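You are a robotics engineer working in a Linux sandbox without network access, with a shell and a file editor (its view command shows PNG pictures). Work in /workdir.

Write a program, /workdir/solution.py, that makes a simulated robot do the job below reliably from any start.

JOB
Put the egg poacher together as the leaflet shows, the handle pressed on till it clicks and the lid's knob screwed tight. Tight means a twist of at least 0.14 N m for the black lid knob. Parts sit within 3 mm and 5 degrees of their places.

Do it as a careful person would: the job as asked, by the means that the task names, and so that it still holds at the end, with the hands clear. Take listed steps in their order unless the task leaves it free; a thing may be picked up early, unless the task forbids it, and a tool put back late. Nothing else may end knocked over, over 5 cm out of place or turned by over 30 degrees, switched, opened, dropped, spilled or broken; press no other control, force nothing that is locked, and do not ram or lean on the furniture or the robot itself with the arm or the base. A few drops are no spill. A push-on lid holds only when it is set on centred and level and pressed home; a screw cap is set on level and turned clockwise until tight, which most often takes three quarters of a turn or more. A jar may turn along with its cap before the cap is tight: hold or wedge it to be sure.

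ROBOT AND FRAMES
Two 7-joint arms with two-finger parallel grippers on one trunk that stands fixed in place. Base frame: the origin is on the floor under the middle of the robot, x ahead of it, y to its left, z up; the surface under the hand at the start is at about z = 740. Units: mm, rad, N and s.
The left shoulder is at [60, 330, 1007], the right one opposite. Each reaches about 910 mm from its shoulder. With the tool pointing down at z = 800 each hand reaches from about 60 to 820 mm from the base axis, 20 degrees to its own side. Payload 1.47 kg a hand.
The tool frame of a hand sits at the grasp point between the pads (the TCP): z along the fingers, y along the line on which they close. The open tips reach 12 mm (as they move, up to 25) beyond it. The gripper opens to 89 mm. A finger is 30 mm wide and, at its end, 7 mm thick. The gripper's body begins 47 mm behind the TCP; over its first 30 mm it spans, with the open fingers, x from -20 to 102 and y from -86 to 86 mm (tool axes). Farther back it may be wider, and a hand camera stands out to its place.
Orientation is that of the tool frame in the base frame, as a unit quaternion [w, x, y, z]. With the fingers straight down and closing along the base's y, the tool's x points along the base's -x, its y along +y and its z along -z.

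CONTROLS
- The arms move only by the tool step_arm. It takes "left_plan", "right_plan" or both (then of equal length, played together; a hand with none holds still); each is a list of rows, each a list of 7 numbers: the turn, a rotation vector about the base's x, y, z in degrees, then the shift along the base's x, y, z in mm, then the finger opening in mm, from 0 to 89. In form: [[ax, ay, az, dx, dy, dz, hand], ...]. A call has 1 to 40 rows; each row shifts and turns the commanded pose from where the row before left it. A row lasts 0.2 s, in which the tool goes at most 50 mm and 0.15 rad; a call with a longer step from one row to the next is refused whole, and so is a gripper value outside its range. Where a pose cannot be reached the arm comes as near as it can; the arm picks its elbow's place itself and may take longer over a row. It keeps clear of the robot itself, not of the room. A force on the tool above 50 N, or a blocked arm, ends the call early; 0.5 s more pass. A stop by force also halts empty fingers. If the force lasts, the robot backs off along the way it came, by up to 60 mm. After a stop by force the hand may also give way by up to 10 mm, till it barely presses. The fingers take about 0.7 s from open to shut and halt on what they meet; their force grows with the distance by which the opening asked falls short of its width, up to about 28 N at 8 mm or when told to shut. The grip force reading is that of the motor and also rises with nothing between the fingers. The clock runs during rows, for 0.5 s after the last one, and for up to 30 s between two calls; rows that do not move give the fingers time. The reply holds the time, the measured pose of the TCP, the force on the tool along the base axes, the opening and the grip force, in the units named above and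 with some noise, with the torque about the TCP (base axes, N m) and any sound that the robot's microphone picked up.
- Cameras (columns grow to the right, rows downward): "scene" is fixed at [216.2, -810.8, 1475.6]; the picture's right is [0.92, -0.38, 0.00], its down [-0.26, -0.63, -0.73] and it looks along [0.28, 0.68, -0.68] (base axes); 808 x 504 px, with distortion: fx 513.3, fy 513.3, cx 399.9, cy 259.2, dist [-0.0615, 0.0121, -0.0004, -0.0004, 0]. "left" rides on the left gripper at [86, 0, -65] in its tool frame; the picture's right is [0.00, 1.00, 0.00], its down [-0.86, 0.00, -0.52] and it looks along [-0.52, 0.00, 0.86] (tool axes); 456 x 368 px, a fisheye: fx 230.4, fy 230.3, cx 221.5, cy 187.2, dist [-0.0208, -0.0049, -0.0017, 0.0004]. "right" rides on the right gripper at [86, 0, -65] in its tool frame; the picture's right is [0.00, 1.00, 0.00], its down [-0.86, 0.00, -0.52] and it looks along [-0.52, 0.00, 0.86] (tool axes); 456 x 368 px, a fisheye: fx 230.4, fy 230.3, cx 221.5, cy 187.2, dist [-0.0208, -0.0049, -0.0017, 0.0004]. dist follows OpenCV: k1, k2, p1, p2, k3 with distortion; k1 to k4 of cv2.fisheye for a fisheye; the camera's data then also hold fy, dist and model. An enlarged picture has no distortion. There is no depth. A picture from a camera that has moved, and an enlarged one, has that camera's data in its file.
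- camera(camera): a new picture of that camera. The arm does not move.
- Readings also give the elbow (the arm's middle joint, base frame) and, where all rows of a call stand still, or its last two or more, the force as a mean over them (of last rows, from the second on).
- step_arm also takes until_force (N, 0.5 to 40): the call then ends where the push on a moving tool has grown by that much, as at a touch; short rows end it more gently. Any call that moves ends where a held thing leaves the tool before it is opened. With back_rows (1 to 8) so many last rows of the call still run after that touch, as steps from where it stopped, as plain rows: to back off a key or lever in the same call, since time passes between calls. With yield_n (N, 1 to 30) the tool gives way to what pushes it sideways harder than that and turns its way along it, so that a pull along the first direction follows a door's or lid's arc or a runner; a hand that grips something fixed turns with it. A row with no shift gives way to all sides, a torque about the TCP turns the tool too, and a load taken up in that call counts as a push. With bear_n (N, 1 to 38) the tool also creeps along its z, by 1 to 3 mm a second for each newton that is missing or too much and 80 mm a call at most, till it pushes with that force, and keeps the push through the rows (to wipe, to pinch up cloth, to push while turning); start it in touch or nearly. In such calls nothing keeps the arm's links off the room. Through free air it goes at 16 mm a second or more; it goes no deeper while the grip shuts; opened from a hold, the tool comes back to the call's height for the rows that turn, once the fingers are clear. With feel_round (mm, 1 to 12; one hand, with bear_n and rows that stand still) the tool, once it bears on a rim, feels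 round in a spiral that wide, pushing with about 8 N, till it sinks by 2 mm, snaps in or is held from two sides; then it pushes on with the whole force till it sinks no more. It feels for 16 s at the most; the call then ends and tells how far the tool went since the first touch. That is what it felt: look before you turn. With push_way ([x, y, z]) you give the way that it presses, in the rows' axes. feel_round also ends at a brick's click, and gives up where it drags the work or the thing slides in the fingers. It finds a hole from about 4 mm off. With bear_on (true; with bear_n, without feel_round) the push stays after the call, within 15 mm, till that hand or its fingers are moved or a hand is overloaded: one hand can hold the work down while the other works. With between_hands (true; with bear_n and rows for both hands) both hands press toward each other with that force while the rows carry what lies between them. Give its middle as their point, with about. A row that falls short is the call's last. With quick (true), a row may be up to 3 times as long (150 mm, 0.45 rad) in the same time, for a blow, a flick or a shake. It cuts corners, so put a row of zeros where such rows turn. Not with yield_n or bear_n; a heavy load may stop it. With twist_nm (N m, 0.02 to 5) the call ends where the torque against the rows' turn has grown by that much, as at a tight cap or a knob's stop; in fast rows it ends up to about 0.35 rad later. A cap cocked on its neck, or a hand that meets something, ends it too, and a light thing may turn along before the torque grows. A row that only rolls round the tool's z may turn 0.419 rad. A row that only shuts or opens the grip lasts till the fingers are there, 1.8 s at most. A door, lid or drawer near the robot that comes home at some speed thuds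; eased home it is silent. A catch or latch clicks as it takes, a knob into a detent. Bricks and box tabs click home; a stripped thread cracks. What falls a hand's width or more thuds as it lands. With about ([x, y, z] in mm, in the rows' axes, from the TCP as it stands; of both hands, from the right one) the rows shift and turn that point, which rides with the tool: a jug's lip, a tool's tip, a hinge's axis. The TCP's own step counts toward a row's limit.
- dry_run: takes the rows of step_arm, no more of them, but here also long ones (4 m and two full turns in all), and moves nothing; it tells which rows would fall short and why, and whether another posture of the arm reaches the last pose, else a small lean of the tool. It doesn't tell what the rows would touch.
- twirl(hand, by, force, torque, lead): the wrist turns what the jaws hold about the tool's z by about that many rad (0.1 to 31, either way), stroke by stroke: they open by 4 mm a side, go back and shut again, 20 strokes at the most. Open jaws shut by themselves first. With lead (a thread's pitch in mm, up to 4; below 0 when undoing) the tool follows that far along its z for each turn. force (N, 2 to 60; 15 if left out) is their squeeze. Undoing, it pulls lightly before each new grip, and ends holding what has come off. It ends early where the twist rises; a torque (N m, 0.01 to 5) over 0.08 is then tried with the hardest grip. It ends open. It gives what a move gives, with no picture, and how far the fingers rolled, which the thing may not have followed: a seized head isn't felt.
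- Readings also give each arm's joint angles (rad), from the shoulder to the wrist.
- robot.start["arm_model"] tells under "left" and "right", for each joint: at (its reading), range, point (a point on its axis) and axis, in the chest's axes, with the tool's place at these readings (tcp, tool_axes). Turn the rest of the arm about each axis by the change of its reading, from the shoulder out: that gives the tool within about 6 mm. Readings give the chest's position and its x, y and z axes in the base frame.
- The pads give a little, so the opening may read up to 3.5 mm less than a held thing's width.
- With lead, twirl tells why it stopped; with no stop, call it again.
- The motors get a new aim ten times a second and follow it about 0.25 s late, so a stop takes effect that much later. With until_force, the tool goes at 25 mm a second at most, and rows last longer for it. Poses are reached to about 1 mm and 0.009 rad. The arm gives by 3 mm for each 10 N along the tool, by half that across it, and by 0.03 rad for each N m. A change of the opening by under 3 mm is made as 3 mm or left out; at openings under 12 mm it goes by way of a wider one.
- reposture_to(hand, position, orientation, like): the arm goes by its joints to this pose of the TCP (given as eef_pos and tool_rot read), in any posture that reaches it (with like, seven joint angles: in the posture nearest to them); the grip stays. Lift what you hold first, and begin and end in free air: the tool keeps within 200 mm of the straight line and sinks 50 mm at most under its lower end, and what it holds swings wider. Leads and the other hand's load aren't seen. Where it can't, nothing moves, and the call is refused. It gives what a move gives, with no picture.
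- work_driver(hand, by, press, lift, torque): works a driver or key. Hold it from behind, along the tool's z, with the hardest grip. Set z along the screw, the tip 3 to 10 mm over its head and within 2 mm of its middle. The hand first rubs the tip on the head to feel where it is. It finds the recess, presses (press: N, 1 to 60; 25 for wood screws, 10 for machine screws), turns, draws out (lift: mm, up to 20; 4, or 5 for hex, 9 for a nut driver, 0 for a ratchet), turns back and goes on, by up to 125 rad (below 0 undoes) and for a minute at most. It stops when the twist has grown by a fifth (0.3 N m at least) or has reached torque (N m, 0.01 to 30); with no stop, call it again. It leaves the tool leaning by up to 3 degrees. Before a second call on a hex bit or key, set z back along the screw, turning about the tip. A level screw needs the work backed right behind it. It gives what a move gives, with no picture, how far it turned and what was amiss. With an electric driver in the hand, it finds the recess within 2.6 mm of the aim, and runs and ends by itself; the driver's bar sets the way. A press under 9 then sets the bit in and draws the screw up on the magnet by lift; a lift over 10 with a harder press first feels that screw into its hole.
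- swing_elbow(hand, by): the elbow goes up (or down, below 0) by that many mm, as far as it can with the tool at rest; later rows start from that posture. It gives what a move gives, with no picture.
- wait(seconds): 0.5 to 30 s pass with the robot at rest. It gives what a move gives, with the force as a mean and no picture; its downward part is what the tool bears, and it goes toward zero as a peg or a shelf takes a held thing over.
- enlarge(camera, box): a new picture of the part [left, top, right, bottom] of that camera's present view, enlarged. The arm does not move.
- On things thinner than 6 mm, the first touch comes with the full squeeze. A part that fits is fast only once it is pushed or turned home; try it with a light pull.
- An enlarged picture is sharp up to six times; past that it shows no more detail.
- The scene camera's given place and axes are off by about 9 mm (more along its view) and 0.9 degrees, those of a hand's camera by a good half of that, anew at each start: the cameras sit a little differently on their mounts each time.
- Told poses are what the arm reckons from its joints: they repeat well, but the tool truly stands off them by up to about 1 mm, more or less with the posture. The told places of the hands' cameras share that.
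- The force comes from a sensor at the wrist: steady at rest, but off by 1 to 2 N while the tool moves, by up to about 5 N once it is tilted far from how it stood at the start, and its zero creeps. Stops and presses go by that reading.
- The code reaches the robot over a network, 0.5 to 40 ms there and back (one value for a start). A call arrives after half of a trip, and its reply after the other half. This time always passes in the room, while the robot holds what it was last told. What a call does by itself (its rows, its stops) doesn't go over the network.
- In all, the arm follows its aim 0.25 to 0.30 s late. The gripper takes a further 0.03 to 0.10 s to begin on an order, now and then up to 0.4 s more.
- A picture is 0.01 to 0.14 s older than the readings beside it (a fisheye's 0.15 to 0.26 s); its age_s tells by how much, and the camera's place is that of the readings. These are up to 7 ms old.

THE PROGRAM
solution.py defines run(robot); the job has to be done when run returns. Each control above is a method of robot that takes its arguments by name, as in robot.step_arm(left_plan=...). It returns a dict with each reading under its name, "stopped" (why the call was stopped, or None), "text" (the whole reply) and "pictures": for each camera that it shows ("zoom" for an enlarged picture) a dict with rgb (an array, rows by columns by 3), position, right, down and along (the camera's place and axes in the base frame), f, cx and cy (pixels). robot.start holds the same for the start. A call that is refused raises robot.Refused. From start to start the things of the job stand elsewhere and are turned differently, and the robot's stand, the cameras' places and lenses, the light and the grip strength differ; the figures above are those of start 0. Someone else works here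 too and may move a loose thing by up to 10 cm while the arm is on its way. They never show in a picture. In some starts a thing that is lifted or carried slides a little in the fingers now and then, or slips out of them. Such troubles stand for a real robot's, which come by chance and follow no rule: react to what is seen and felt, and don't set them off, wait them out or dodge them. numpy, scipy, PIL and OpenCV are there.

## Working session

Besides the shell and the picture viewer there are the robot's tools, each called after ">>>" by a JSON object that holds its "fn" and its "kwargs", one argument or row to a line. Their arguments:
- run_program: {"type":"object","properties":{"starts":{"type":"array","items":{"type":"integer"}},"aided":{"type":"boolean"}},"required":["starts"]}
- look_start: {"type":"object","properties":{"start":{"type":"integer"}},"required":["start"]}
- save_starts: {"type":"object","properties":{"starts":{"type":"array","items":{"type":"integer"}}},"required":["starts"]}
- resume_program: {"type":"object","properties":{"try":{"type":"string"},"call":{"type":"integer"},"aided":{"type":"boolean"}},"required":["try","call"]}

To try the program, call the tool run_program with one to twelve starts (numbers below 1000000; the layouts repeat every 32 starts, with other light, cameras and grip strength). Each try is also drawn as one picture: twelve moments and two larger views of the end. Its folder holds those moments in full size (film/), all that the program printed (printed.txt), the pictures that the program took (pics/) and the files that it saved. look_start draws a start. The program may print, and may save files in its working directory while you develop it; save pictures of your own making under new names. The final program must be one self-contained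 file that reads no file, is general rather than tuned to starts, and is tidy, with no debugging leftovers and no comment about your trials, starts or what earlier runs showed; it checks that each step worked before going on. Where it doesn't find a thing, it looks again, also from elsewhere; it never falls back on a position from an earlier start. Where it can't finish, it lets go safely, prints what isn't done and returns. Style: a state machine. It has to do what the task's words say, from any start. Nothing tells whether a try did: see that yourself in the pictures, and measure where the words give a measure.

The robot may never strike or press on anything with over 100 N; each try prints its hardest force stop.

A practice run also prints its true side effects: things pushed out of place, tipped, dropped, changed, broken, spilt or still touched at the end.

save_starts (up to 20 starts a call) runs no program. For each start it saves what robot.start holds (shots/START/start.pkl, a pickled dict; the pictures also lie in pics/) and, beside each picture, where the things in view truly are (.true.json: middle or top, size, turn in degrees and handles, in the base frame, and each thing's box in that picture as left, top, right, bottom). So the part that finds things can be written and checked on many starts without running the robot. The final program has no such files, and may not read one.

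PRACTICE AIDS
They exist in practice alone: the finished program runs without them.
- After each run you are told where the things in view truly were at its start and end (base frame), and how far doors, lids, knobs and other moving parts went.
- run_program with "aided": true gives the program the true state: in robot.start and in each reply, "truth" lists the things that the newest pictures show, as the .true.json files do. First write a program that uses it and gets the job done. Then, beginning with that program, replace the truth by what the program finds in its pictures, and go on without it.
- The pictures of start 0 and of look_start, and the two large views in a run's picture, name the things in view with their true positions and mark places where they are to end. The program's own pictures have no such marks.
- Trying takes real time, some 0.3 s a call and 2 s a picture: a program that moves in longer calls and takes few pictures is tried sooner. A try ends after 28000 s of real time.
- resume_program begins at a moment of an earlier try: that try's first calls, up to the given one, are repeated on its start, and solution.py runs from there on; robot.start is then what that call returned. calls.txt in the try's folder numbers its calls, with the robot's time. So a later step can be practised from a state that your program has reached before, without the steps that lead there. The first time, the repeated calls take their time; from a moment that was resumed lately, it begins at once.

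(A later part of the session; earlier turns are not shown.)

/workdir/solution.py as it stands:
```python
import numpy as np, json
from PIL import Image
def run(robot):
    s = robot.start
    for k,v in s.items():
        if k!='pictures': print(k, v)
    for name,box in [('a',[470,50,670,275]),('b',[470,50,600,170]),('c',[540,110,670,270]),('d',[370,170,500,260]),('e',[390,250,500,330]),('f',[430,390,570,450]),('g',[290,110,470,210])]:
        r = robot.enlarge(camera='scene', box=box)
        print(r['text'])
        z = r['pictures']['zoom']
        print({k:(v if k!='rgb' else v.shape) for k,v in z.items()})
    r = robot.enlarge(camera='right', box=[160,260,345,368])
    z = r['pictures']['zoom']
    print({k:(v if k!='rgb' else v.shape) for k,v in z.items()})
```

View /workdir/runs/001_start0/pics/001_zoom.png

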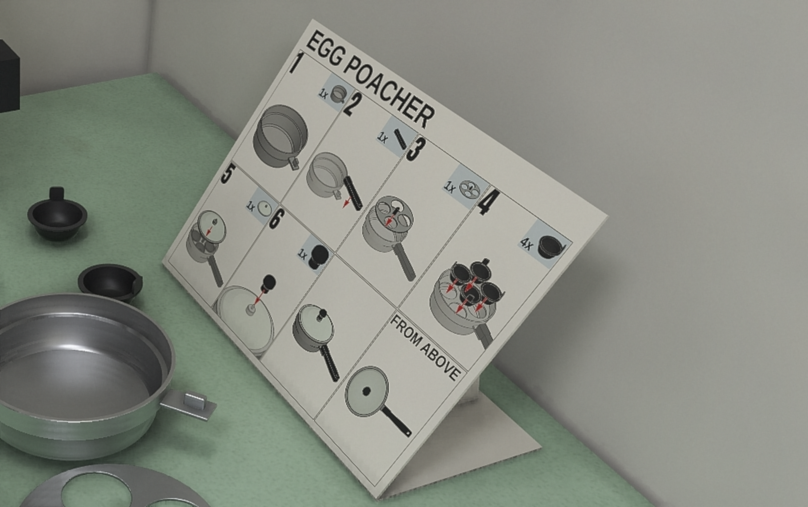

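View /workdir/runs/001_start0/pics/008_zoom.png

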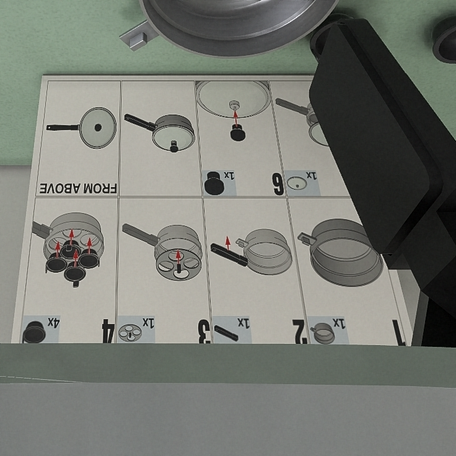

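View /workdir/runs/001_start0/pics/004_zoom.png

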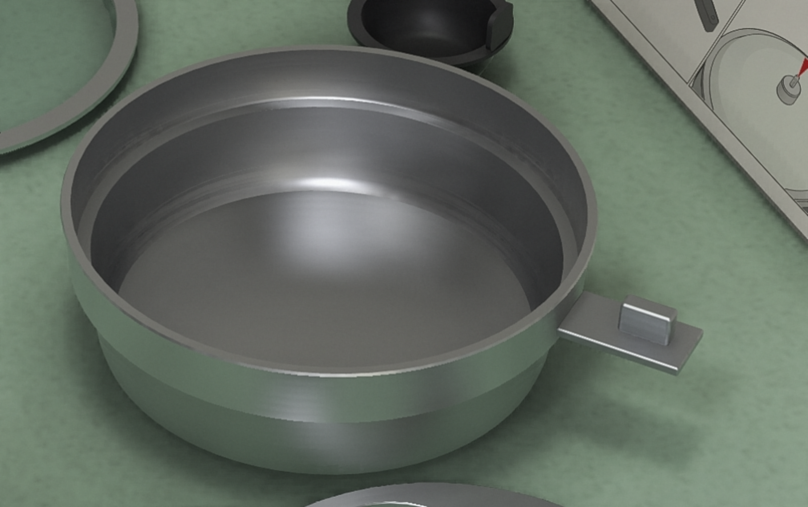

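View /workdir/runs/001_start0/film.png

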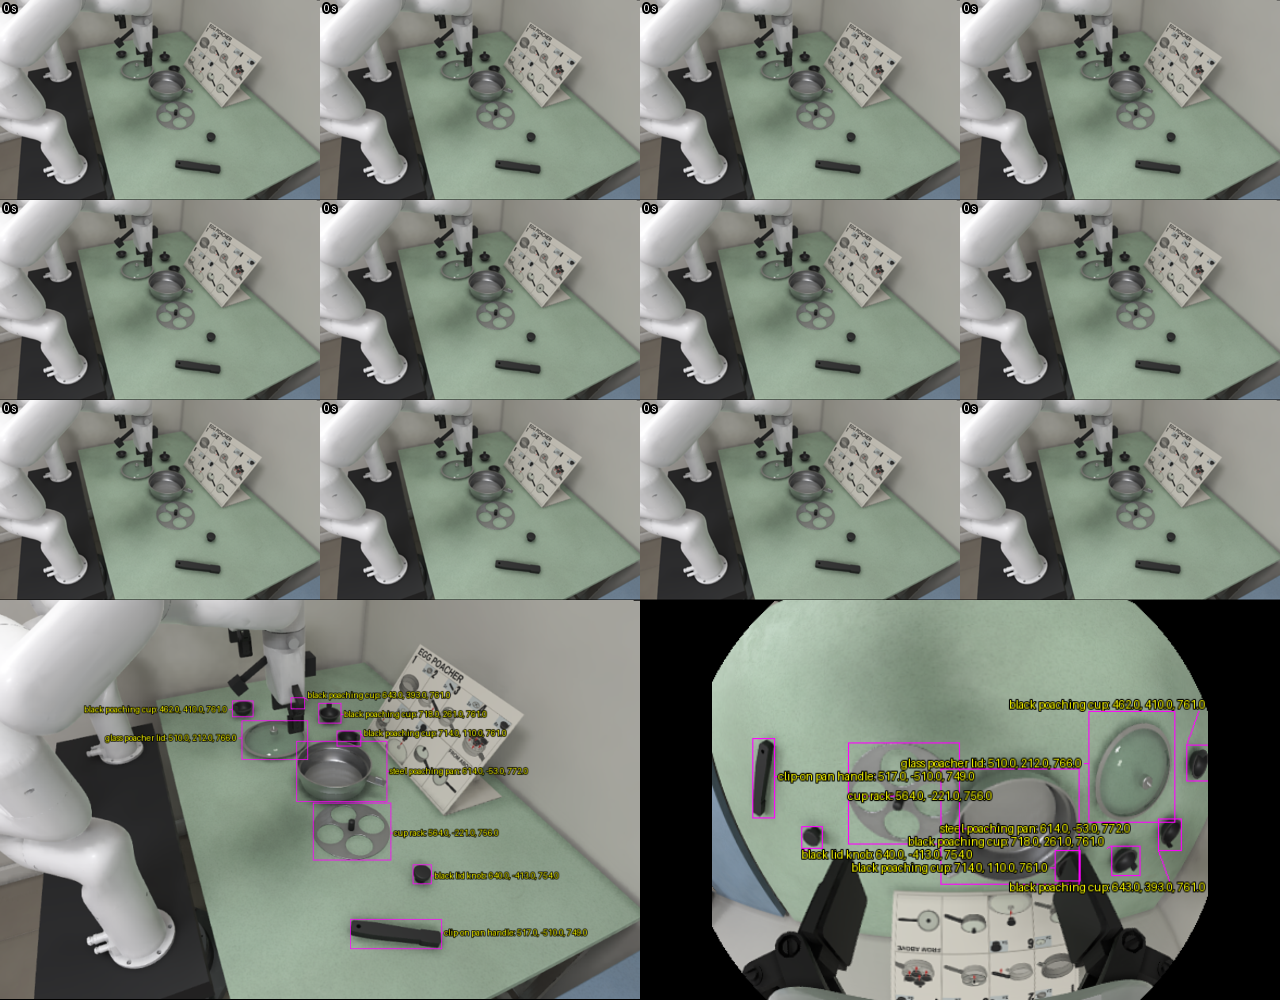

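```bash
cd /workdir; python3 -c "
from PIL import Image
import json,glob
W=Image.new('RGB',(808*2,504*4))
for i in range(8):
    W.paste(Image.open(f'shots/{i}/pics/000_scene.png'),((i%2)*808,(i//2)*504))
W.save('/tmp/m1.png')
for i in range(8):
    W.paste(Image.open(f'shots/{i+8}/pics/000_scene.png'),((i%2)*808,(i//2)*504))
W.save('/tmp/m2.png')
import pickle
for i in range(16):
    d={}
    for c in ['scene','left','right']:
        for t in json.load(open(f'shots/{i}/pics/000_{c}.true.json'))['things']:
            d[(t['name'],tuple(t['centre']))]=t
    s=pickle.load(open(f'shots/{i}/start.pkl','rb'))
    print(i, s['left_eef_pos'], s['right_eef_pos'], s['pictures']['scene']['position'], s['chest position'])
    for t in d.values(): print('    ',t['name'],t['centre'],t['size'],t['yaw'],t['tilt'],t['foot_top_z'])
"
```

```text
0 [429.4, 173.0, 1072.0] [443.9, -129.2, 1037.7] [ 216.2 -810.8 1475.6] [-0.0, -0.1, 1006.8]
     steel poaching pan [614.0, -53.0, 772.0] [250.0, 203.0, 64.0] -51.0 0 [740.0, 804.0]
     cup rack [564.0, -221.0, 756.0] [189.0, 189.0, 32.0] -50.0 0 [740.0, 772.0]
     black poaching cup [714.0, 110.0, 761.0] [72.0, 72.0, 43.0] -56.0 0 [740.0, 783.0]
     black poaching cup [718.0, 261.0, 761.0] [72.0, 72.0, 43.0] 68.0 0 [740.0, 783.0]
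     black poaching cup [643.0, 393.0, 761.0] [72.0, 72.0, 43.0] 9.0 0 [740.0, 783.0]
     black poaching cup [462.0, 410.0, 761.0] [72.0, 72.0, 43.0] -142.0 0 [740.0, 783.0]
     glass poacher lid [510.0, 212.0, 766.0] [204.0, 204.0, 53.0] -93.0 0 [740.0, 793.0]
     black lid knob [640.0, -413.0, 754.0] [38.0, 38.0, 28.0] 78.0 0 [740.0, 768.0]
     clip-on pan handle [517.0, -510.0, 749.0] [173.0, 28.0, 18.0] 148.0 0 [740.0, 758.0]
1 [358.9, 156.2, 1087.4] [372.2, -122.8, 1075.5] [ 129.5 -780.5 1451.9] [0.1, -0.1, 1007.0]
     steel poaching pan [596.0, -47.0, 772.0] [250.0, 203.0, 64.0] -48.0 0 [740.0, 804.0]
     cup rack [533.0, -331.0, 756.0] [189.0, 189.0, 32.0] 7.0 0 [740.0, 772.0]
     black poaching cup [714.0, 49.0, 761.0] [72.0, 72.0, 43.0] -51.0 0 [740.0, 783.0]
     black poaching cup [738.0, 339.0, 761.0] [72.0, 72.0, 43.0] 71.0 0 [740.0, 783.0]
     black poaching cup [641.0, 493.0, 761.0] [72.0, 72.0, 43.0] -64.0 0 [740.0, 783.0]
     black poaching cup [474.0, 473.0, 761.0] [72.0, 72.0, 43.0] 11.0 0 [740.0, 783.0]
     glass poacher lid [519.0, 232.0, 766.0] [204.0, 204.0, 53.0] -104.0 0 [740.0, 793.0]
     black lid knob [720.0, -258.0, 754.0] [38.0, 38.0, 28.0] -152.0 0 [740.0, 768.0]
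     clip-on pan handle [645.0, -497.0, 749.0] [173.0, 28.0, 18.0] -170.0 0 [740.0, 758.0]
2 [411.2, 212.3, 1020.3] [436.3, -153.9, 997.5] [ 198.6 -825.4 1510.1] [-0.1, -0.1, 1006.9]
     steel poaching pan [596.0, -97.0, 772.0] [250.0, 203.0, 64.0] -48.0 0 [740.0, 804.0]
     cup rack [511.0, -346.0, 756.0] [189.0, 189.0, 32.0] -81.0 0 [740.0, 772.0]
     black poaching cup [739.0, 131.0, 761.0] [72.0, 72.0, 43.0] -132.0 0 [740.0, 783.0]
     black poaching cup [712.0, 277.0, 761.0] [72.0, 72.0, 43.0] 46.0 0 [740.0, 783.0]
     black poaching cup [573.0, 448.0, 761.0] [72.0, 72.0, 43.0] -60.0 0 [740.0, 783.0]
     black poaching cup [473.0, 329.0, 761.0] [72.0, 72.0, 43.0] 79.0 0 [740.0, 783.0]
     glass poacher lid [565.0, 155.0, 766.0] [204.0, 204.0, 53.0] -90.0 0 [740.0, 793.0]
     black lid knob [726.0, -357.0, 754.0] [38.0, 38.0, 28.0] 40.0 0 [740.0, 768.0]
     clip-on pan handle [753.0, -486.0, 749.0] [173.0, 28.0, 18.0] 53.0 0 [740.0, 758.0]
3 [459.0, 208.0, 1001.9] [432.1, -165.8, 1048.7] [ 107.4 -153.8 2201.6] [0.1, 0.0, 1007.0]
     steel poaching pan [580.0, -62.0, 772.0] [250.0, 203.0, 64.0] -50.0 0 [740.0, 804.0]
     cup rack [448.0, -264.0, 756.0] [189.0, 189.0, 32.0] -100.0 0 [740.0, 772.0]
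     black poaching cup [653.0, 136.0, 761.0] [72.0, 72.0, 43.0] -16.0 0 [740.0, 783.0]
     black poaching cup [635.0, 299.0, 761.0] [72.0, 72.0, 43.0] -118.0 0 [740.0, 783.0]
     black poaching cup [698.0, 419.0, 761.0] [72.0, 72.0, 43.0] -49.0 0 [740.0, 783.0]
     black poaching cup [512.0, 476.0, 761.0] [72.0, 72.0, 43.0] -112.0 0 [740.0, 783.0]
     glass poacher lid [446.0, 274.0, 766.0] [204.0, 204.0, 53.0] -4.0 0 [740.0, 793.0]
     black lid knob [745.0, -267.0, 754.0] [38.0, 38.0, 28.0] 35.0 0 [740.0, 768.0]
     clip-on pan handle [524.0, -469.0, 749.0] [173.0, 28.0, 18.0] -159.0 0 [740.0, 758.0]
4 [415.2, 204.2, 1047.9] [431.9, -166.7, 1031.6] [  167.3 -1142.   1587.3] [0.0, -0.1, 1007.0]
     steel poaching pan [596.0, -47.0, 772.0] [250.0, 203.0, 64.0] -48.0 0 [740.0, 804.0]
     cup rack [669.0, -316.0, 756.0] [189.0, 189.0, 32.0] -96.0 0 [740.0, 772.0]
     black poaching cup [737.0, -10.0, 761.0] [72.0, 72.0, 43.0] -9.0 0 [740.0, 783.0]
     black poaching cup [680.0, 217.0, 761.0] [72.0, 72.0, 43.0] 12.0 0 [740.0, 783.0]
     black poaching cup [637.0, 495.0, 761.0] [72.0, 72.0, 43.0] 55.0 0 [740.0, 783.0]
     black poaching cup [518.0, 408.0, 761.0] [72.0, 72.0, 43.0] -3.0 0 [740.0, 783.0]
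     glass poacher lid [483.0, 233.0, 766.0] [204.0, 204.0, 53.0] -98.0 0 [740.0, 793.0]
     black lid knob [792.0, -149.0, 754.0] [38.0, 38.0, 28.0] 65.0 0 [740.0, 768.0]
     clip-on pan handle [433.0, -504.0, 749.0] [173.0, 28.0, 18.0] 154.0 0 [740.0, 758.0]
5 [395.3, 240.9, 1060.3] [433.7, -161.5, 1066.3] [ 214.1 -815.8 1561.2] [0.1, -0.1, 1007.1]
     steel poaching pan [605.0, -49.0, 772.0] [250.0, 203.0, 64.0] -50.0 0 [740.0, 804.0]
     cup rack [578.0, -283.0, 756.0] [189.0, 189.0, 32.0] -90.0 0 [740.0, 772.0]
     black poaching cup [733.0, 182.0, 761.0] [72.0, 72.0, 43.0] 159.0 0 [740.0, 783.0]
     black poaching cup [735.0, 308.0, 761.0] [72.0, 72.0, 43.0] 96.0 0 [740.0, 783.0]
     black poaching cup [762.0, 453.0, 761.0] [72.0, 72.0, 43.0] 56.0 0 [740.0, 783.0]
     black poaching cup [324.0, 277.0, 761.0] [72.0, 72.0, 43.0] -22.0 0 [740.0, 783.0]
     glass poacher lid [559.0, 224.0, 766.0] [204.0, 204.0, 53.0] -86.0 0 [740.0, 793.0]
     black lid knob [733.0, -322.0, 754.0] [38.0, 38.0, 28.0] -176.0 0 [740.0, 768.0]
     clip-on pan handle [491.0, -538.0, 749.0] [173.0, 28.0, 18.0] -53.0 0 [740.0, 758.0]
6 [420.0, 194.0, 1040.9] [448.7, -114.7, 1041.4] [ 373.1 -624.6 1601.1] [-0.0, 0.1, 1007.0]
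     steel poaching pan [596.0, -47.0, 772.0] [250.0, 203.0, 64.0] -48.0 0 [740.0, 804.0]
     cup rack [437.0, -198.0, 756.0] [189.0, 189.0, 32.0] -57.0 0 [740.0, 772.0]
     black poaching cup [700.0, 179.0, 761.0] [72.0, 72.0, 43.0] -85.0 0 [740.0, 783.0]
     black poaching cup [672.0, 295.0, 761.0] [72.0, 72.0, 43.0] 112.0 0 [740.0, 783.0]
     black poaching cup [801.0, 394.0, 761.0] [72.0, 72.0, 43.0] -15.0 0 [740.0, 783.0]
     black poaching cup [623.0, 407.0, 761.0] [72.0, 72.0, 43.0] 36.0 0 [740.0, 783.0]
     glass poacher lid [494.0, 221.0, 766.0] [204.0, 204.0, 53.0] -97.0 0 [740.0, 793.0]
     black lid knob [700.0, -253.0, 754.0] [38.0, 38.0, 28.0] 48.0 0 [740.0, 768.0]
     clip-on pan handle [450.0, -418.0, 749.0] [173.0, 28.0, 18.0] 179.0 0 [740.0, 758.0]
7 [440.2, 142.4, 1015.2] [410.3, -214.5, 1030.8] [  166.  -1098.9  1677.9] [0.0, 0.0, 1006.9]
     steel poaching pan [596.0, -97.0, 772.0] [250.0, 203.0, 64.0] -48.0 0 [740.0, 804.0]
     cup rack [475.0, -300.0, 756.0] [189.0, 189.0, 32.0] -55.0 0 [740.0, 772.0]
     black poaching cup [711.0, 5.0, 761.0] [72.0, 72.0, 43.0] -13.0 0 [740.0, 783.0]
     black poaching cup [797.0, 220.0, 761.0] [72.0, 72.0, 43.0] 27.0 0 [740.0, 783.0]
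     black poaching cup [695.0, 395.0, 761.0] [72.0, 72.0, 43.0] -81.0 0 [740.0, 783.0]
     black poaching cup [487.0, 411.0, 761.0] [72.0, 72.0, 43.0] -58.0 0 [740.0, 783.0]
     glass poacher lid [539.0, 181.0, 766.0] [204.0, 204.0, 53.0] -103.0 0 [740.0, 793.0]
     black lid knob [769.0, -382.0, 754.0] [38.0, 38.0, 28.0] 40.0 0 [740.0, 768.0]
     clip-on pan handle [678.0, -477.0, 749.0] [173.0, 28.0, 18.0] -72.0 0 [740.0, 758.0]
8 [456.7, 240.4, 1077.8] [446.2, -122.4, 1019.7] [ 179.7 -657.5 1481.8] [0.0, -0.2, 1006.9]
     steel poaching pan [594.0, -59.0, 772.0] [250.0, 203.0, 64.0] -48.0 0 [740.0, 804.0]
     cup rack [574.0, -243.0, 756.0] [189.0, 189.0, 32.0] -42.0 0 [740.0, 772.0]
     black poaching cup [728.0, 132.0, 761.0] [72.0, 72.0, 43.0] -31.0 0 [740.0, 783.0]
     black poaching cup [703.0, 297.0, 761.0] [72.0, 72.0, 43.0] -16.0 0 [740.0, 783.0]
     black poaching cup [818.0, 366.0, 761.0] [72.0, 72.0, 43.0] -176.0 0 [740.0, 783.0]
     black poaching cup [466.0, 389.0, 761.0] [72.0, 72.0, 43.0] 142.0 0 [740.0, 783.0]
     glass poacher lid [536.0, 215.0, 766.0] [204.0, 204.0, 53.0] -88.0 0 [740.0, 793.0]
     black lid knob [852.0, -270.0, 754.0] [38.0, 38.0, 28.0] -53.0 0 [740.0, 768.0]
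     clip-on pan handle [574.0, -430.0, 749.0] [173.0, 28.0, 18.0] -13.0 0 [740.0, 758.0]
9 [475.4, 253.2, 995.2] [487.2, -263.0, 1022.4] [-246.  -950.1 2107.5] [0.2, -0.0, 1007.1]
     steel poaching pan [661.0, -107.0, 772.0] [250.0, 203.0, 64.0] -51.0 0 [740.0, 804.0]
     cup rack [562.0, -305.0, 756.0] [189.0, 189.0, 32.0] -87.0 0 [740.0, 772.0]
     black poaching cup [765.0, 84.0, 761.0] [72.0, 72.0, 43.0] -55.0 0 [740.0, 783.0]
     black poaching cup [854.0, 218.0, 761.0] [72.0, 72.0, 43.0] 95.0 0 [740.0, 783.0]
     black poaching cup [737.0, 413.0, 761.0] [72.0, 72.0, 43.0] -49.0 0 [740.0, 783.0]
     black poaching cup [539.0, 389.0, 761.0] [72.0, 72.0, 43.0] 41.0 0 [740.0, 783.0]
     glass poacher lid [598.0, 181.0, 766.0] [204.0, 204.0, 53.0] -81.0 0 [740.0, 793.0]
     black lid knob [739.0, -441.0, 754.0] [38.0, 38.0, 28.0] 81.0 0 [740.0, 768.0]
     clip-on pan handle [561.0, -514.0, 749.0] [173.0, 28.0, 18.0] -13.0 0 [740.0, 758.0]
10 [452.0, 100.7, 1021.4] [473.1, -353.3, 1058.3] [ 372.   445.6 1739.9] [-0.0, 0.1, 1007.0]
     steel poaching pan [553.0, -156.0, 772.0] [250.0, 203.0, 64.0] -157.0 0 [740.0, 804.0]
     cup rack [527.0, -425.0, 756.0] [189.0, 189.0, 32.0] -2.0 0 [740.0, 772.0]
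     black poaching cup [782.0, -128.0, 761.0] [72.0, 72.0, 43.0] -98.0 0 [740.0, 783.0]
     black poaching cup [781.0, 174.0, 761.0] [72.0, 72.0, 43.0] 157.0 0 [740.0, 783.0]
     black poaching cup [746.0, 363.0, 761.0] [72.0, 72.0, 43.0] 31.0 0 [740.0, 783.0]
     black poaching cup [450.0, 367.0, 761.0] [72.0, 72.0, 43.0] -5.0 0 [740.0, 783.0]
     glass poacher lid [559.0, 139.0, 766.0] [204.0, 204.0, 53.0] -63.0 0 [740.0, 793.0]
     black lid knob [689.0, -384.0, 754.0] [38.0, 38.0, 28.0] 48.0 0 [740.0, 768.0]
     clip-on pan handle [544.0, -620.0, 749.0] [173.0, 28.0, 18.0] -10.0 0 [740.0, 758.0]
11 [296.8, 651.9, 1067.5] [451.9, -98.5, 996.1] [ 278.8  177.8 1973.5] [0.1, -0.2, 1007.0]
     steel poaching pan [642.0, 41.0, 772.0] [250.0, 203.0, 64.0] -46.0 0 [740.0, 804.0]
     cup rack [501.0, -171.0, 756.0] [189.0, 189.0, 32.0] -89.0 0 [740.0, 772.0]
     black poaching cup [765.0, 217.0, 761.0] [72.0, 72.0, 43.0] -15.0 0 [740.0, 783.0]
     black poaching cup [756.0, 396.0, 761.0] [72.0, 72.0, 43.0] -84.0 0 [740.0, 783.0]
     black poaching cup [723.0, 542.0, 761.0] [72.0, 72.0, 43.0] 150.0 0 [740.0, 783.0]
     black poaching cup [497.0, 561.0, 761.0] [72.0, 72.0, 43.0] -145.0 0 [740.0, 783.0]
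     glass poacher lid [585.0, 322.0, 766.0] [204.0, 204.0, 53.0] -98.0 0 [740.0, 793.0]
     black lid knob [690.0, -230.0, 754.0] [38.0, 38.0, 28.0] -11.0 0 [740.0, 768.0]
     clip-on pan handle [774.0, -421.0, 749.0] [173.0, 28.0, 18.0] -46.0 0 [740.0, 758.0]
12 [243.8, 559.2, 1076.5] [451.8, -100.7, 1026.7] [ 119.2  578.7 1738.9] [-0.0, 0.1, 1007.1]
     steel poaching pan [600.0, 29.0, 772.0] [250.0, 203.0, 64.0] 180.0 0 [740.0, 804.0]
     cup rack [453.0, -224.0, 756.0] [189.0, 189.0, 32.0] 63.0 0 [740.0, 772.0]
     black poaching cup [801.0, 267.0, 761.0] [72.0, 72.0, 43.0] 60.0 0 [740.0, 783.0]
     black poaching cup [877.0, 414.0, 761.0] [72.0, 72.0, 43.0] 116.0 0 [740.0, 783.0]
     black poaching cup [720.0, 444.0, 761.0] [72.0, 72.0, 43.0] 10.0 0 [740.0, 783.0]
     black poaching cup [551.0, 454.0, 761.0] [72.0, 72.0, 43.0] 125.0 0 [740.0, 783.0]
     glass poacher lid [597.0, 258.0, 766.0] [204.0, 204.0, 53.0] -93.0 0 [740.0, 793.0]
     black lid knob [750.0, -264.0, 754.0] [38.0, 38.0, 28.0] -1.0 0 [740.0, 768.0]
     clip-on pan handle [676.0, -443.0, 749.0] [173.0, 28.0, 18.0] 26.0 0 [740.0, 758.0]
13 [403.6, 226.1, 1083.5] [387.0, -60.9, 1078.1] [ 317.9 -589.  1632. ] [0.0, -0.1, 1007.3]
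     steel poaching pan [655.0, -1.0, 772.0] [250.0, 203.0, 64.0] -51.0 0 [740.0, 804.0]
     cup rack [527.0, -182.0, 756.0] [189.0, 189.0, 32.0] -82.0 0 [740.0, 772.0]
     black poaching cup [763.0, 219.0, 761.0] [72.0, 72.0, 43.0] 168.0 0 [740.0, 783.0]
     black poaching cup [757.0, 338.0, 761.0] [72.0, 72.0, 43.0] -2.0 0 [740.0, 783.0]
     black poaching cup [692.0, 512.0, 761.0] [72.0, 72.0, 43.0] -40.0 0 [740.0, 783.0]
     black poaching cup [588.0, 558.0, 761.0] [72.0, 72.0, 43.0] 91.0 0 [740.0, 783.0]
     glass poacher lid [578.0, 283.0, 766.0] [204.0, 204.0, 53.0] -77.0 0 [740.0, 793.0]
     black lid knob [657.0, -462.0, 754.0] [38.0, 38.0, 28.0] -177.0 0 [740.0, 768.0]
     clip-on pan handle [841.0, -278.0, 749.0] [173.0, 28.0, 18.0] -146.0 0 [740.0, 758.0]
14 [441.9, 302.3, 1021.1] [452.0, -102.3, 1017.9] [  226.1 -1014.6  1768.5] [0.1, 0.1, 1007.0]
     steel poaching pan [596.0, 53.0, 772.0] [250.0, 203.0, 64.0] -48.0 0 [740.0, 804.0]
     cup rack [573.0, -141.0, 756.0] [189.0, 189.0, 32.0] -43.0 0 [740.0, 772.0]
     black poaching cup [682.0, 145.0, 761.0] [72.0, 72.0, 43.0] -12.0 0 [740.0, 783.0]
     black poaching cup [739.0, 434.0, 761.0] [72.0, 72.0, 43.0] 28.0 0 [740.0, 783.0]
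     black poaching cup [643.0, 556.0, 761.0] [72.0, 72.0, 43.0] 55.0 0 [740.0, 783.0]
     black poaching cup [527.0, 563.0, 761.0] [72.0, 72.0, 43.0] 153.0 0 [740.0, 783.0]
     glass poacher lid [535.0, 310.0, 766.0] [204.0, 204.0, 53.0] -92.0 0 [740.0, 793.0]
     black lid knob [763.0, -164.0, 754.0] [38.0, 38.0, 28.0] -73.0 0 [740.0, 768.0]
     clip-on pan handle [700.0, -409.0, 749.0] [173.0, 28.0, 18.0] -70.0 0 [740.0, 758.0]
15 [412.5, 211.3, 1081.6] [450.8, -104.1, 1000.7] [ 273.5 -707.8 1527.8] [-0.1, 0.1, 1007.3]
     steel poaching pan [595.0, -2.0, 772.0] [250.0, 203.0, 64.0] -47.0 0 [740.0, 804.0]
     cup rack [477.0, -190.0, 756.0] [189.0, 189.0, 32.0] -74.0 0 [740.0, 772.0]
     black poaching cup [736.0, 116.0, 761.0] [72.0, 72.0, 43.0] -11.0 0 [740.0, 783.0]
     black poaching cup [840.0, 312.0, 761.0] [72.0, 72.0, 43.0] -81.0 0 [740.0, 783.0]
     black poaching cup [680.0, 419.0, 761.0] [72.0, 72.0, 43.0] -179.0 0 [740.0, 783.0]
     black poaching cup [373.0, 455.0, 761.0] [72.0, 72.0, 43.0] -62.0 0 [740.0, 783.0]
     glass poacher lid [565.0, 255.0, 766.0] [204.0, 204.0, 53.0] -90.0 0 [740.0, 793.0]
     black lid knob [609.0, -419.0, 754.0] [38.0, 38.0, 28.0] -102.0 0 [740.0, 768.0]
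     clip-on pan handle [815.0, -304.0, 749.0] [173.0, 28.0, 18.0] 28.0 0 [740.0, 758.0]
```

View /tmp/m1.png

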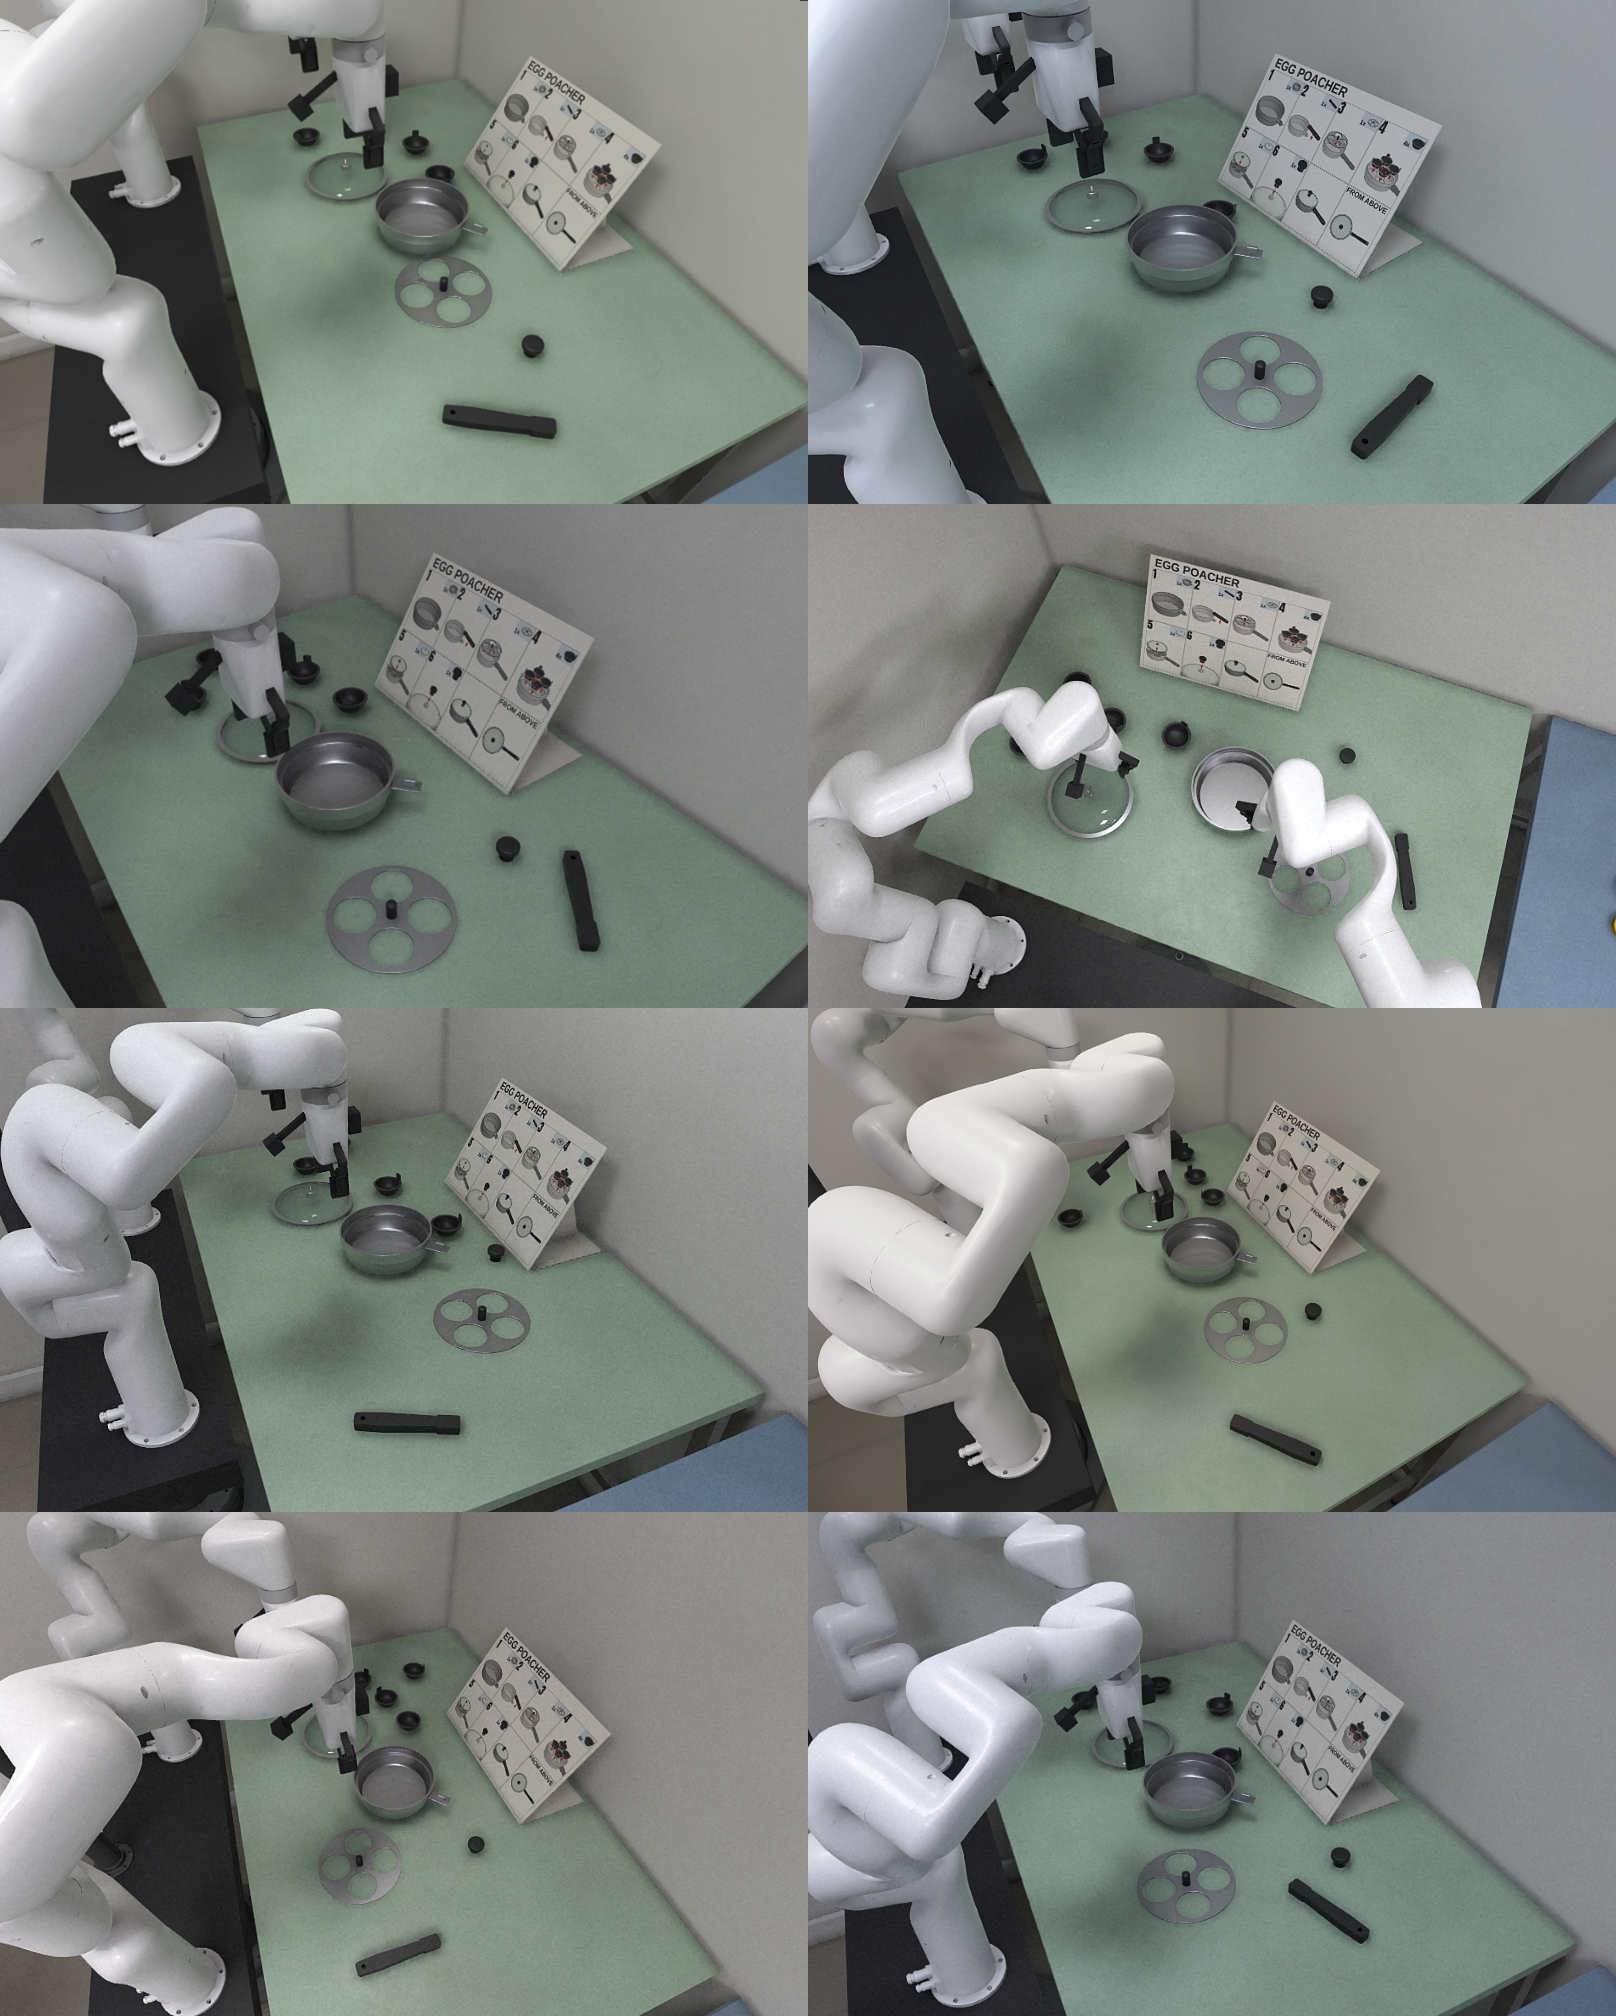

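View /tmp/m2.png

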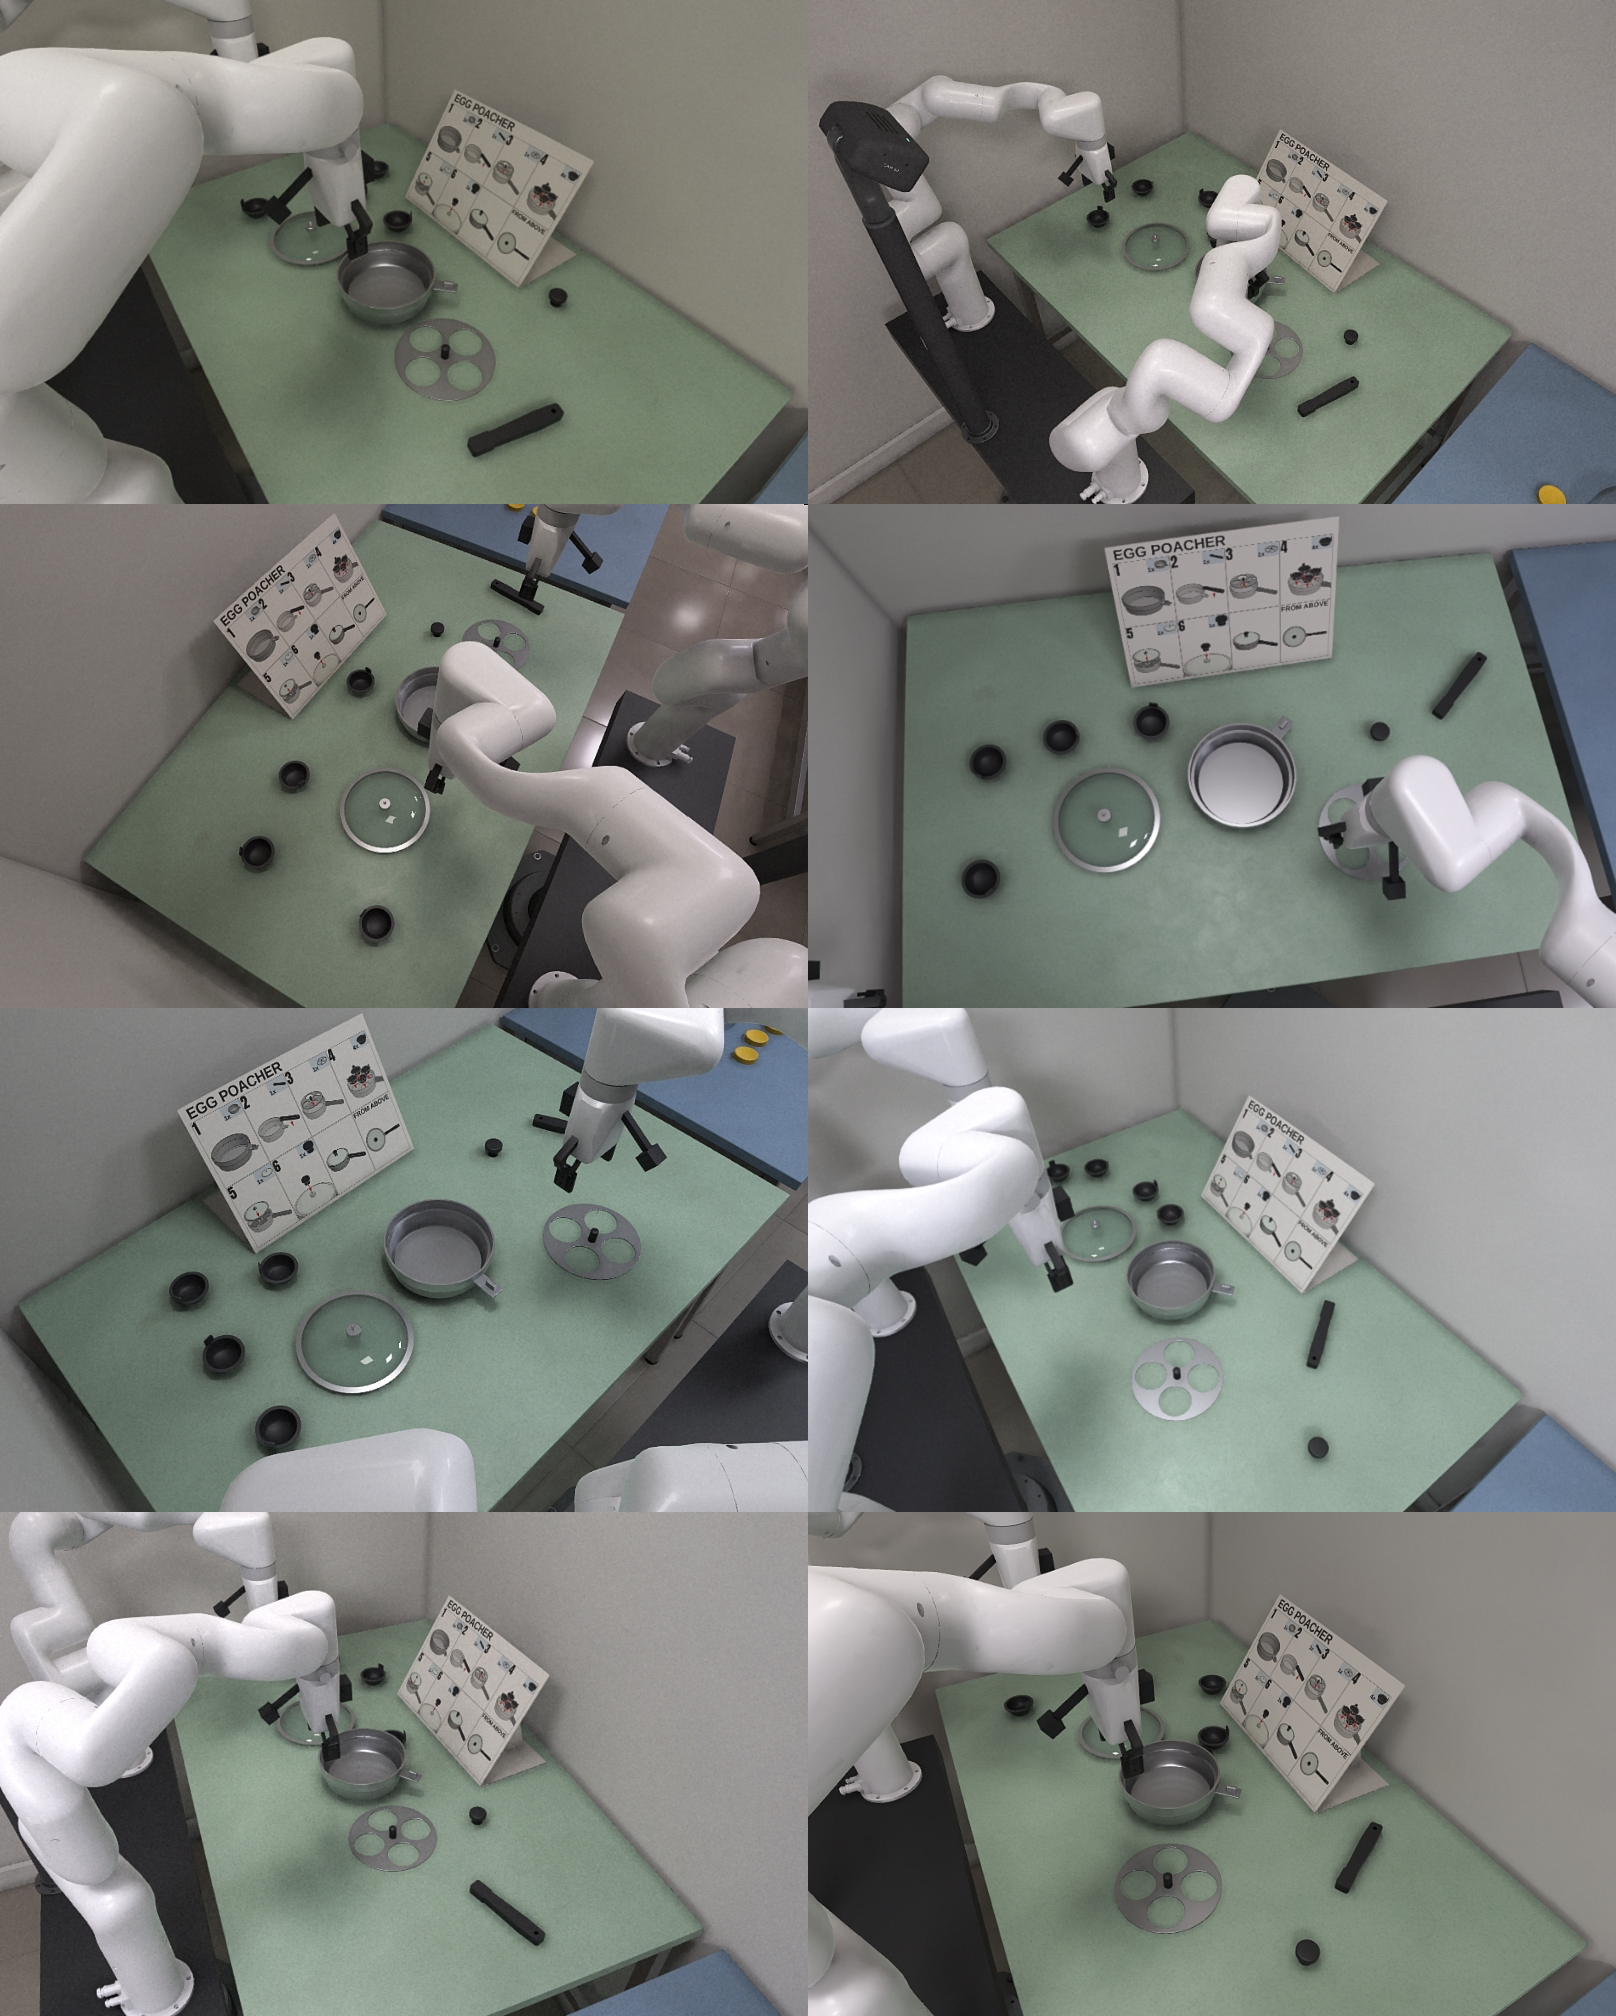

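```bash
mkdir -p /workdir/dev; cd /workdir; cat > dev/xlib.py <<'EOF'
import numpy as np, json, cv2
from scipy.spatial.transform import Rotation as Rot
CAM_P=np.array([86.,0,-65]); CAM_R=np.array([[0,1,0],[-.856,0,-.517],[-.517,0,.856]])
def down(yaw, tilt=0.):
    """tool down; yaw 0: camera on the -x side. tilt>0 swings the fingers forward"""
    return (Rot.from_euler('z',yaw,degrees=True)*Rot.from_euler('y',-tilt,degrees=True)).as_matrix()@np.diag([-1.,1,-1])
class X:
    def __init__(s,robot):
        s.r=robot; s.last=robot.start; s.op={h:s.last[h+'_opening'] for h in('left','right')}; s.n=0
    def pose(s,h):
        q=s.last[h+'_tool_rot']
        return np.array(s.last[h+'_eef_pos']),Rot.from_quat([*q[1:],q[0]]).as_matrix()
    def rows(s,h,p,R,op=None,v=40,w=.13):
        p0,R0=s.pose(h)
        if R is None:R=R0
        d=np.array(p)-p0; rv=Rot.from_matrix(R@R0.T).as_rotvec()
        n=int(max(1,np.ceil(np.linalg.norm(d)/v),np.ceil(np.linalg.norm(rv)/w)))
        if op is not None:s.op[h]=op
        return [[*map(float,np.degrees(rv)/n),*map(float,d/n),float(min(89,s.op[h]))]]*n
    def step(s,h,rows,**k):
        while rows:
            s.last=s.r.step_arm(**{h+'_plan':rows[:40]},**k); rows=rows[40:]
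        if s.last['stopped']: print('STOP',s.last['stopped'])
        return s.last
    def go(s,h,p,R=None,op=None,v=40,w=.13,**k):
        r=s.step(h,s.rows(h,p,R,op,v,w),**k)
        q,Q=s.pose(h)
        print('go',h,np.round(p,1),'err',np.round(q-p,1),None if R is None else np.round(np.degrees(Rot.from_matrix(Q@R.T).as_rotvec()),2),'F',r[h+'_contact_force'],'op',r[h+'_opening'],'t',r['time_s'],'pics',list(r['pictures']))
        return r
    def grip(s,h,op):
        s.op[h]=op
        r=s.step(h,[[0,0,0,0,0,0,op]])
        print('grip',h,op,r[h+'_opening'],r[h+'_grip_force'],r[h+'_contact_force'])
        return r
    def view(s,h,pt,dist,yaw,tilt=0,off=0):
        """put the camera at dist from pt, with pt off degrees above the picture's middle"""
        R=down(yaw,tilt); a=np.radians(off)
        ray=R@(CAM_R[2]*np.cos(a)-CAM_R[1]*np.sin(a))
        return s.go(h,np.array(pt)-dist*ray-R@CAM_P,R)
    def proj(s,h,pt):
        p,R=s.pose(h); c=CAM_R@(R.T@(np.array(pt)-p)-CAM_P)
        k=s.r.start['pictures'][h]
        rr=np.hypot(c[0],c[1]); th=np.arctan2(rr,c[2]); d=k['dist']
        td=th*(1+d[0]*th**2+d[1]*th**4+d[2]*th**6+d[3]*th**8)
        return np.array([k['cx']+k['f']*td*c[0]/max(rr,1e-9),k['cy']+k['f']*td*c[1]/max(rr,1e-9)]),np.linalg.norm(c),k['f']
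    def zoom(s,h,pt,rad,tag=''):
        uv,d,f=s.proj(h,pt); w=f*np.arctan(rad/d)
        box=[int(max(0,uv[0]-w)),int(max(0,uv[1]-w)),int(min(455,uv[0]+w)),int(min(367,uv[1]+w))]
        r=s.r.enlarge(camera=h,box=box); s.n+=1
        z=r['pictures']['zoom']
        cv2.imwrite(f'z_{tag}.png',z['rgb'][...,::-1])
        p,R=s.pose(h)
        json.dump({**{k:(v.tolist() if hasattr(v,'tolist') else v) for k,v in z.items() if k!='rgb'},'tp':p.tolist(),'tR':R.tolist(),'hand':h,'box':box},open(f'z_{tag}.json','w'))
        return z
def truth(r,name): return [t for t in r['truth'] if name in t['name']]
EOF
cat > dev/e1.py <<'EOF'
def run(robot):
    x=X(robot)
    x.go('left',[400,400,1050],down(0))
    r=x.go('right',[660,-20,1000],down(0,35))
    print(r['text'])
    r=robot.camera(camera='right')
    print(r.keys(), r['text'])
    for i,b in enumerate([[70,20,380,300],[90,130,220,260],[220,130,350,260],[90,30,220,160],[220,30,350,160]]):
        robot.enlarge(camera='right',box=b)
EOF
cat dev/xlib.py dev/e1.py > solution.py
```

```text
(no output)
```

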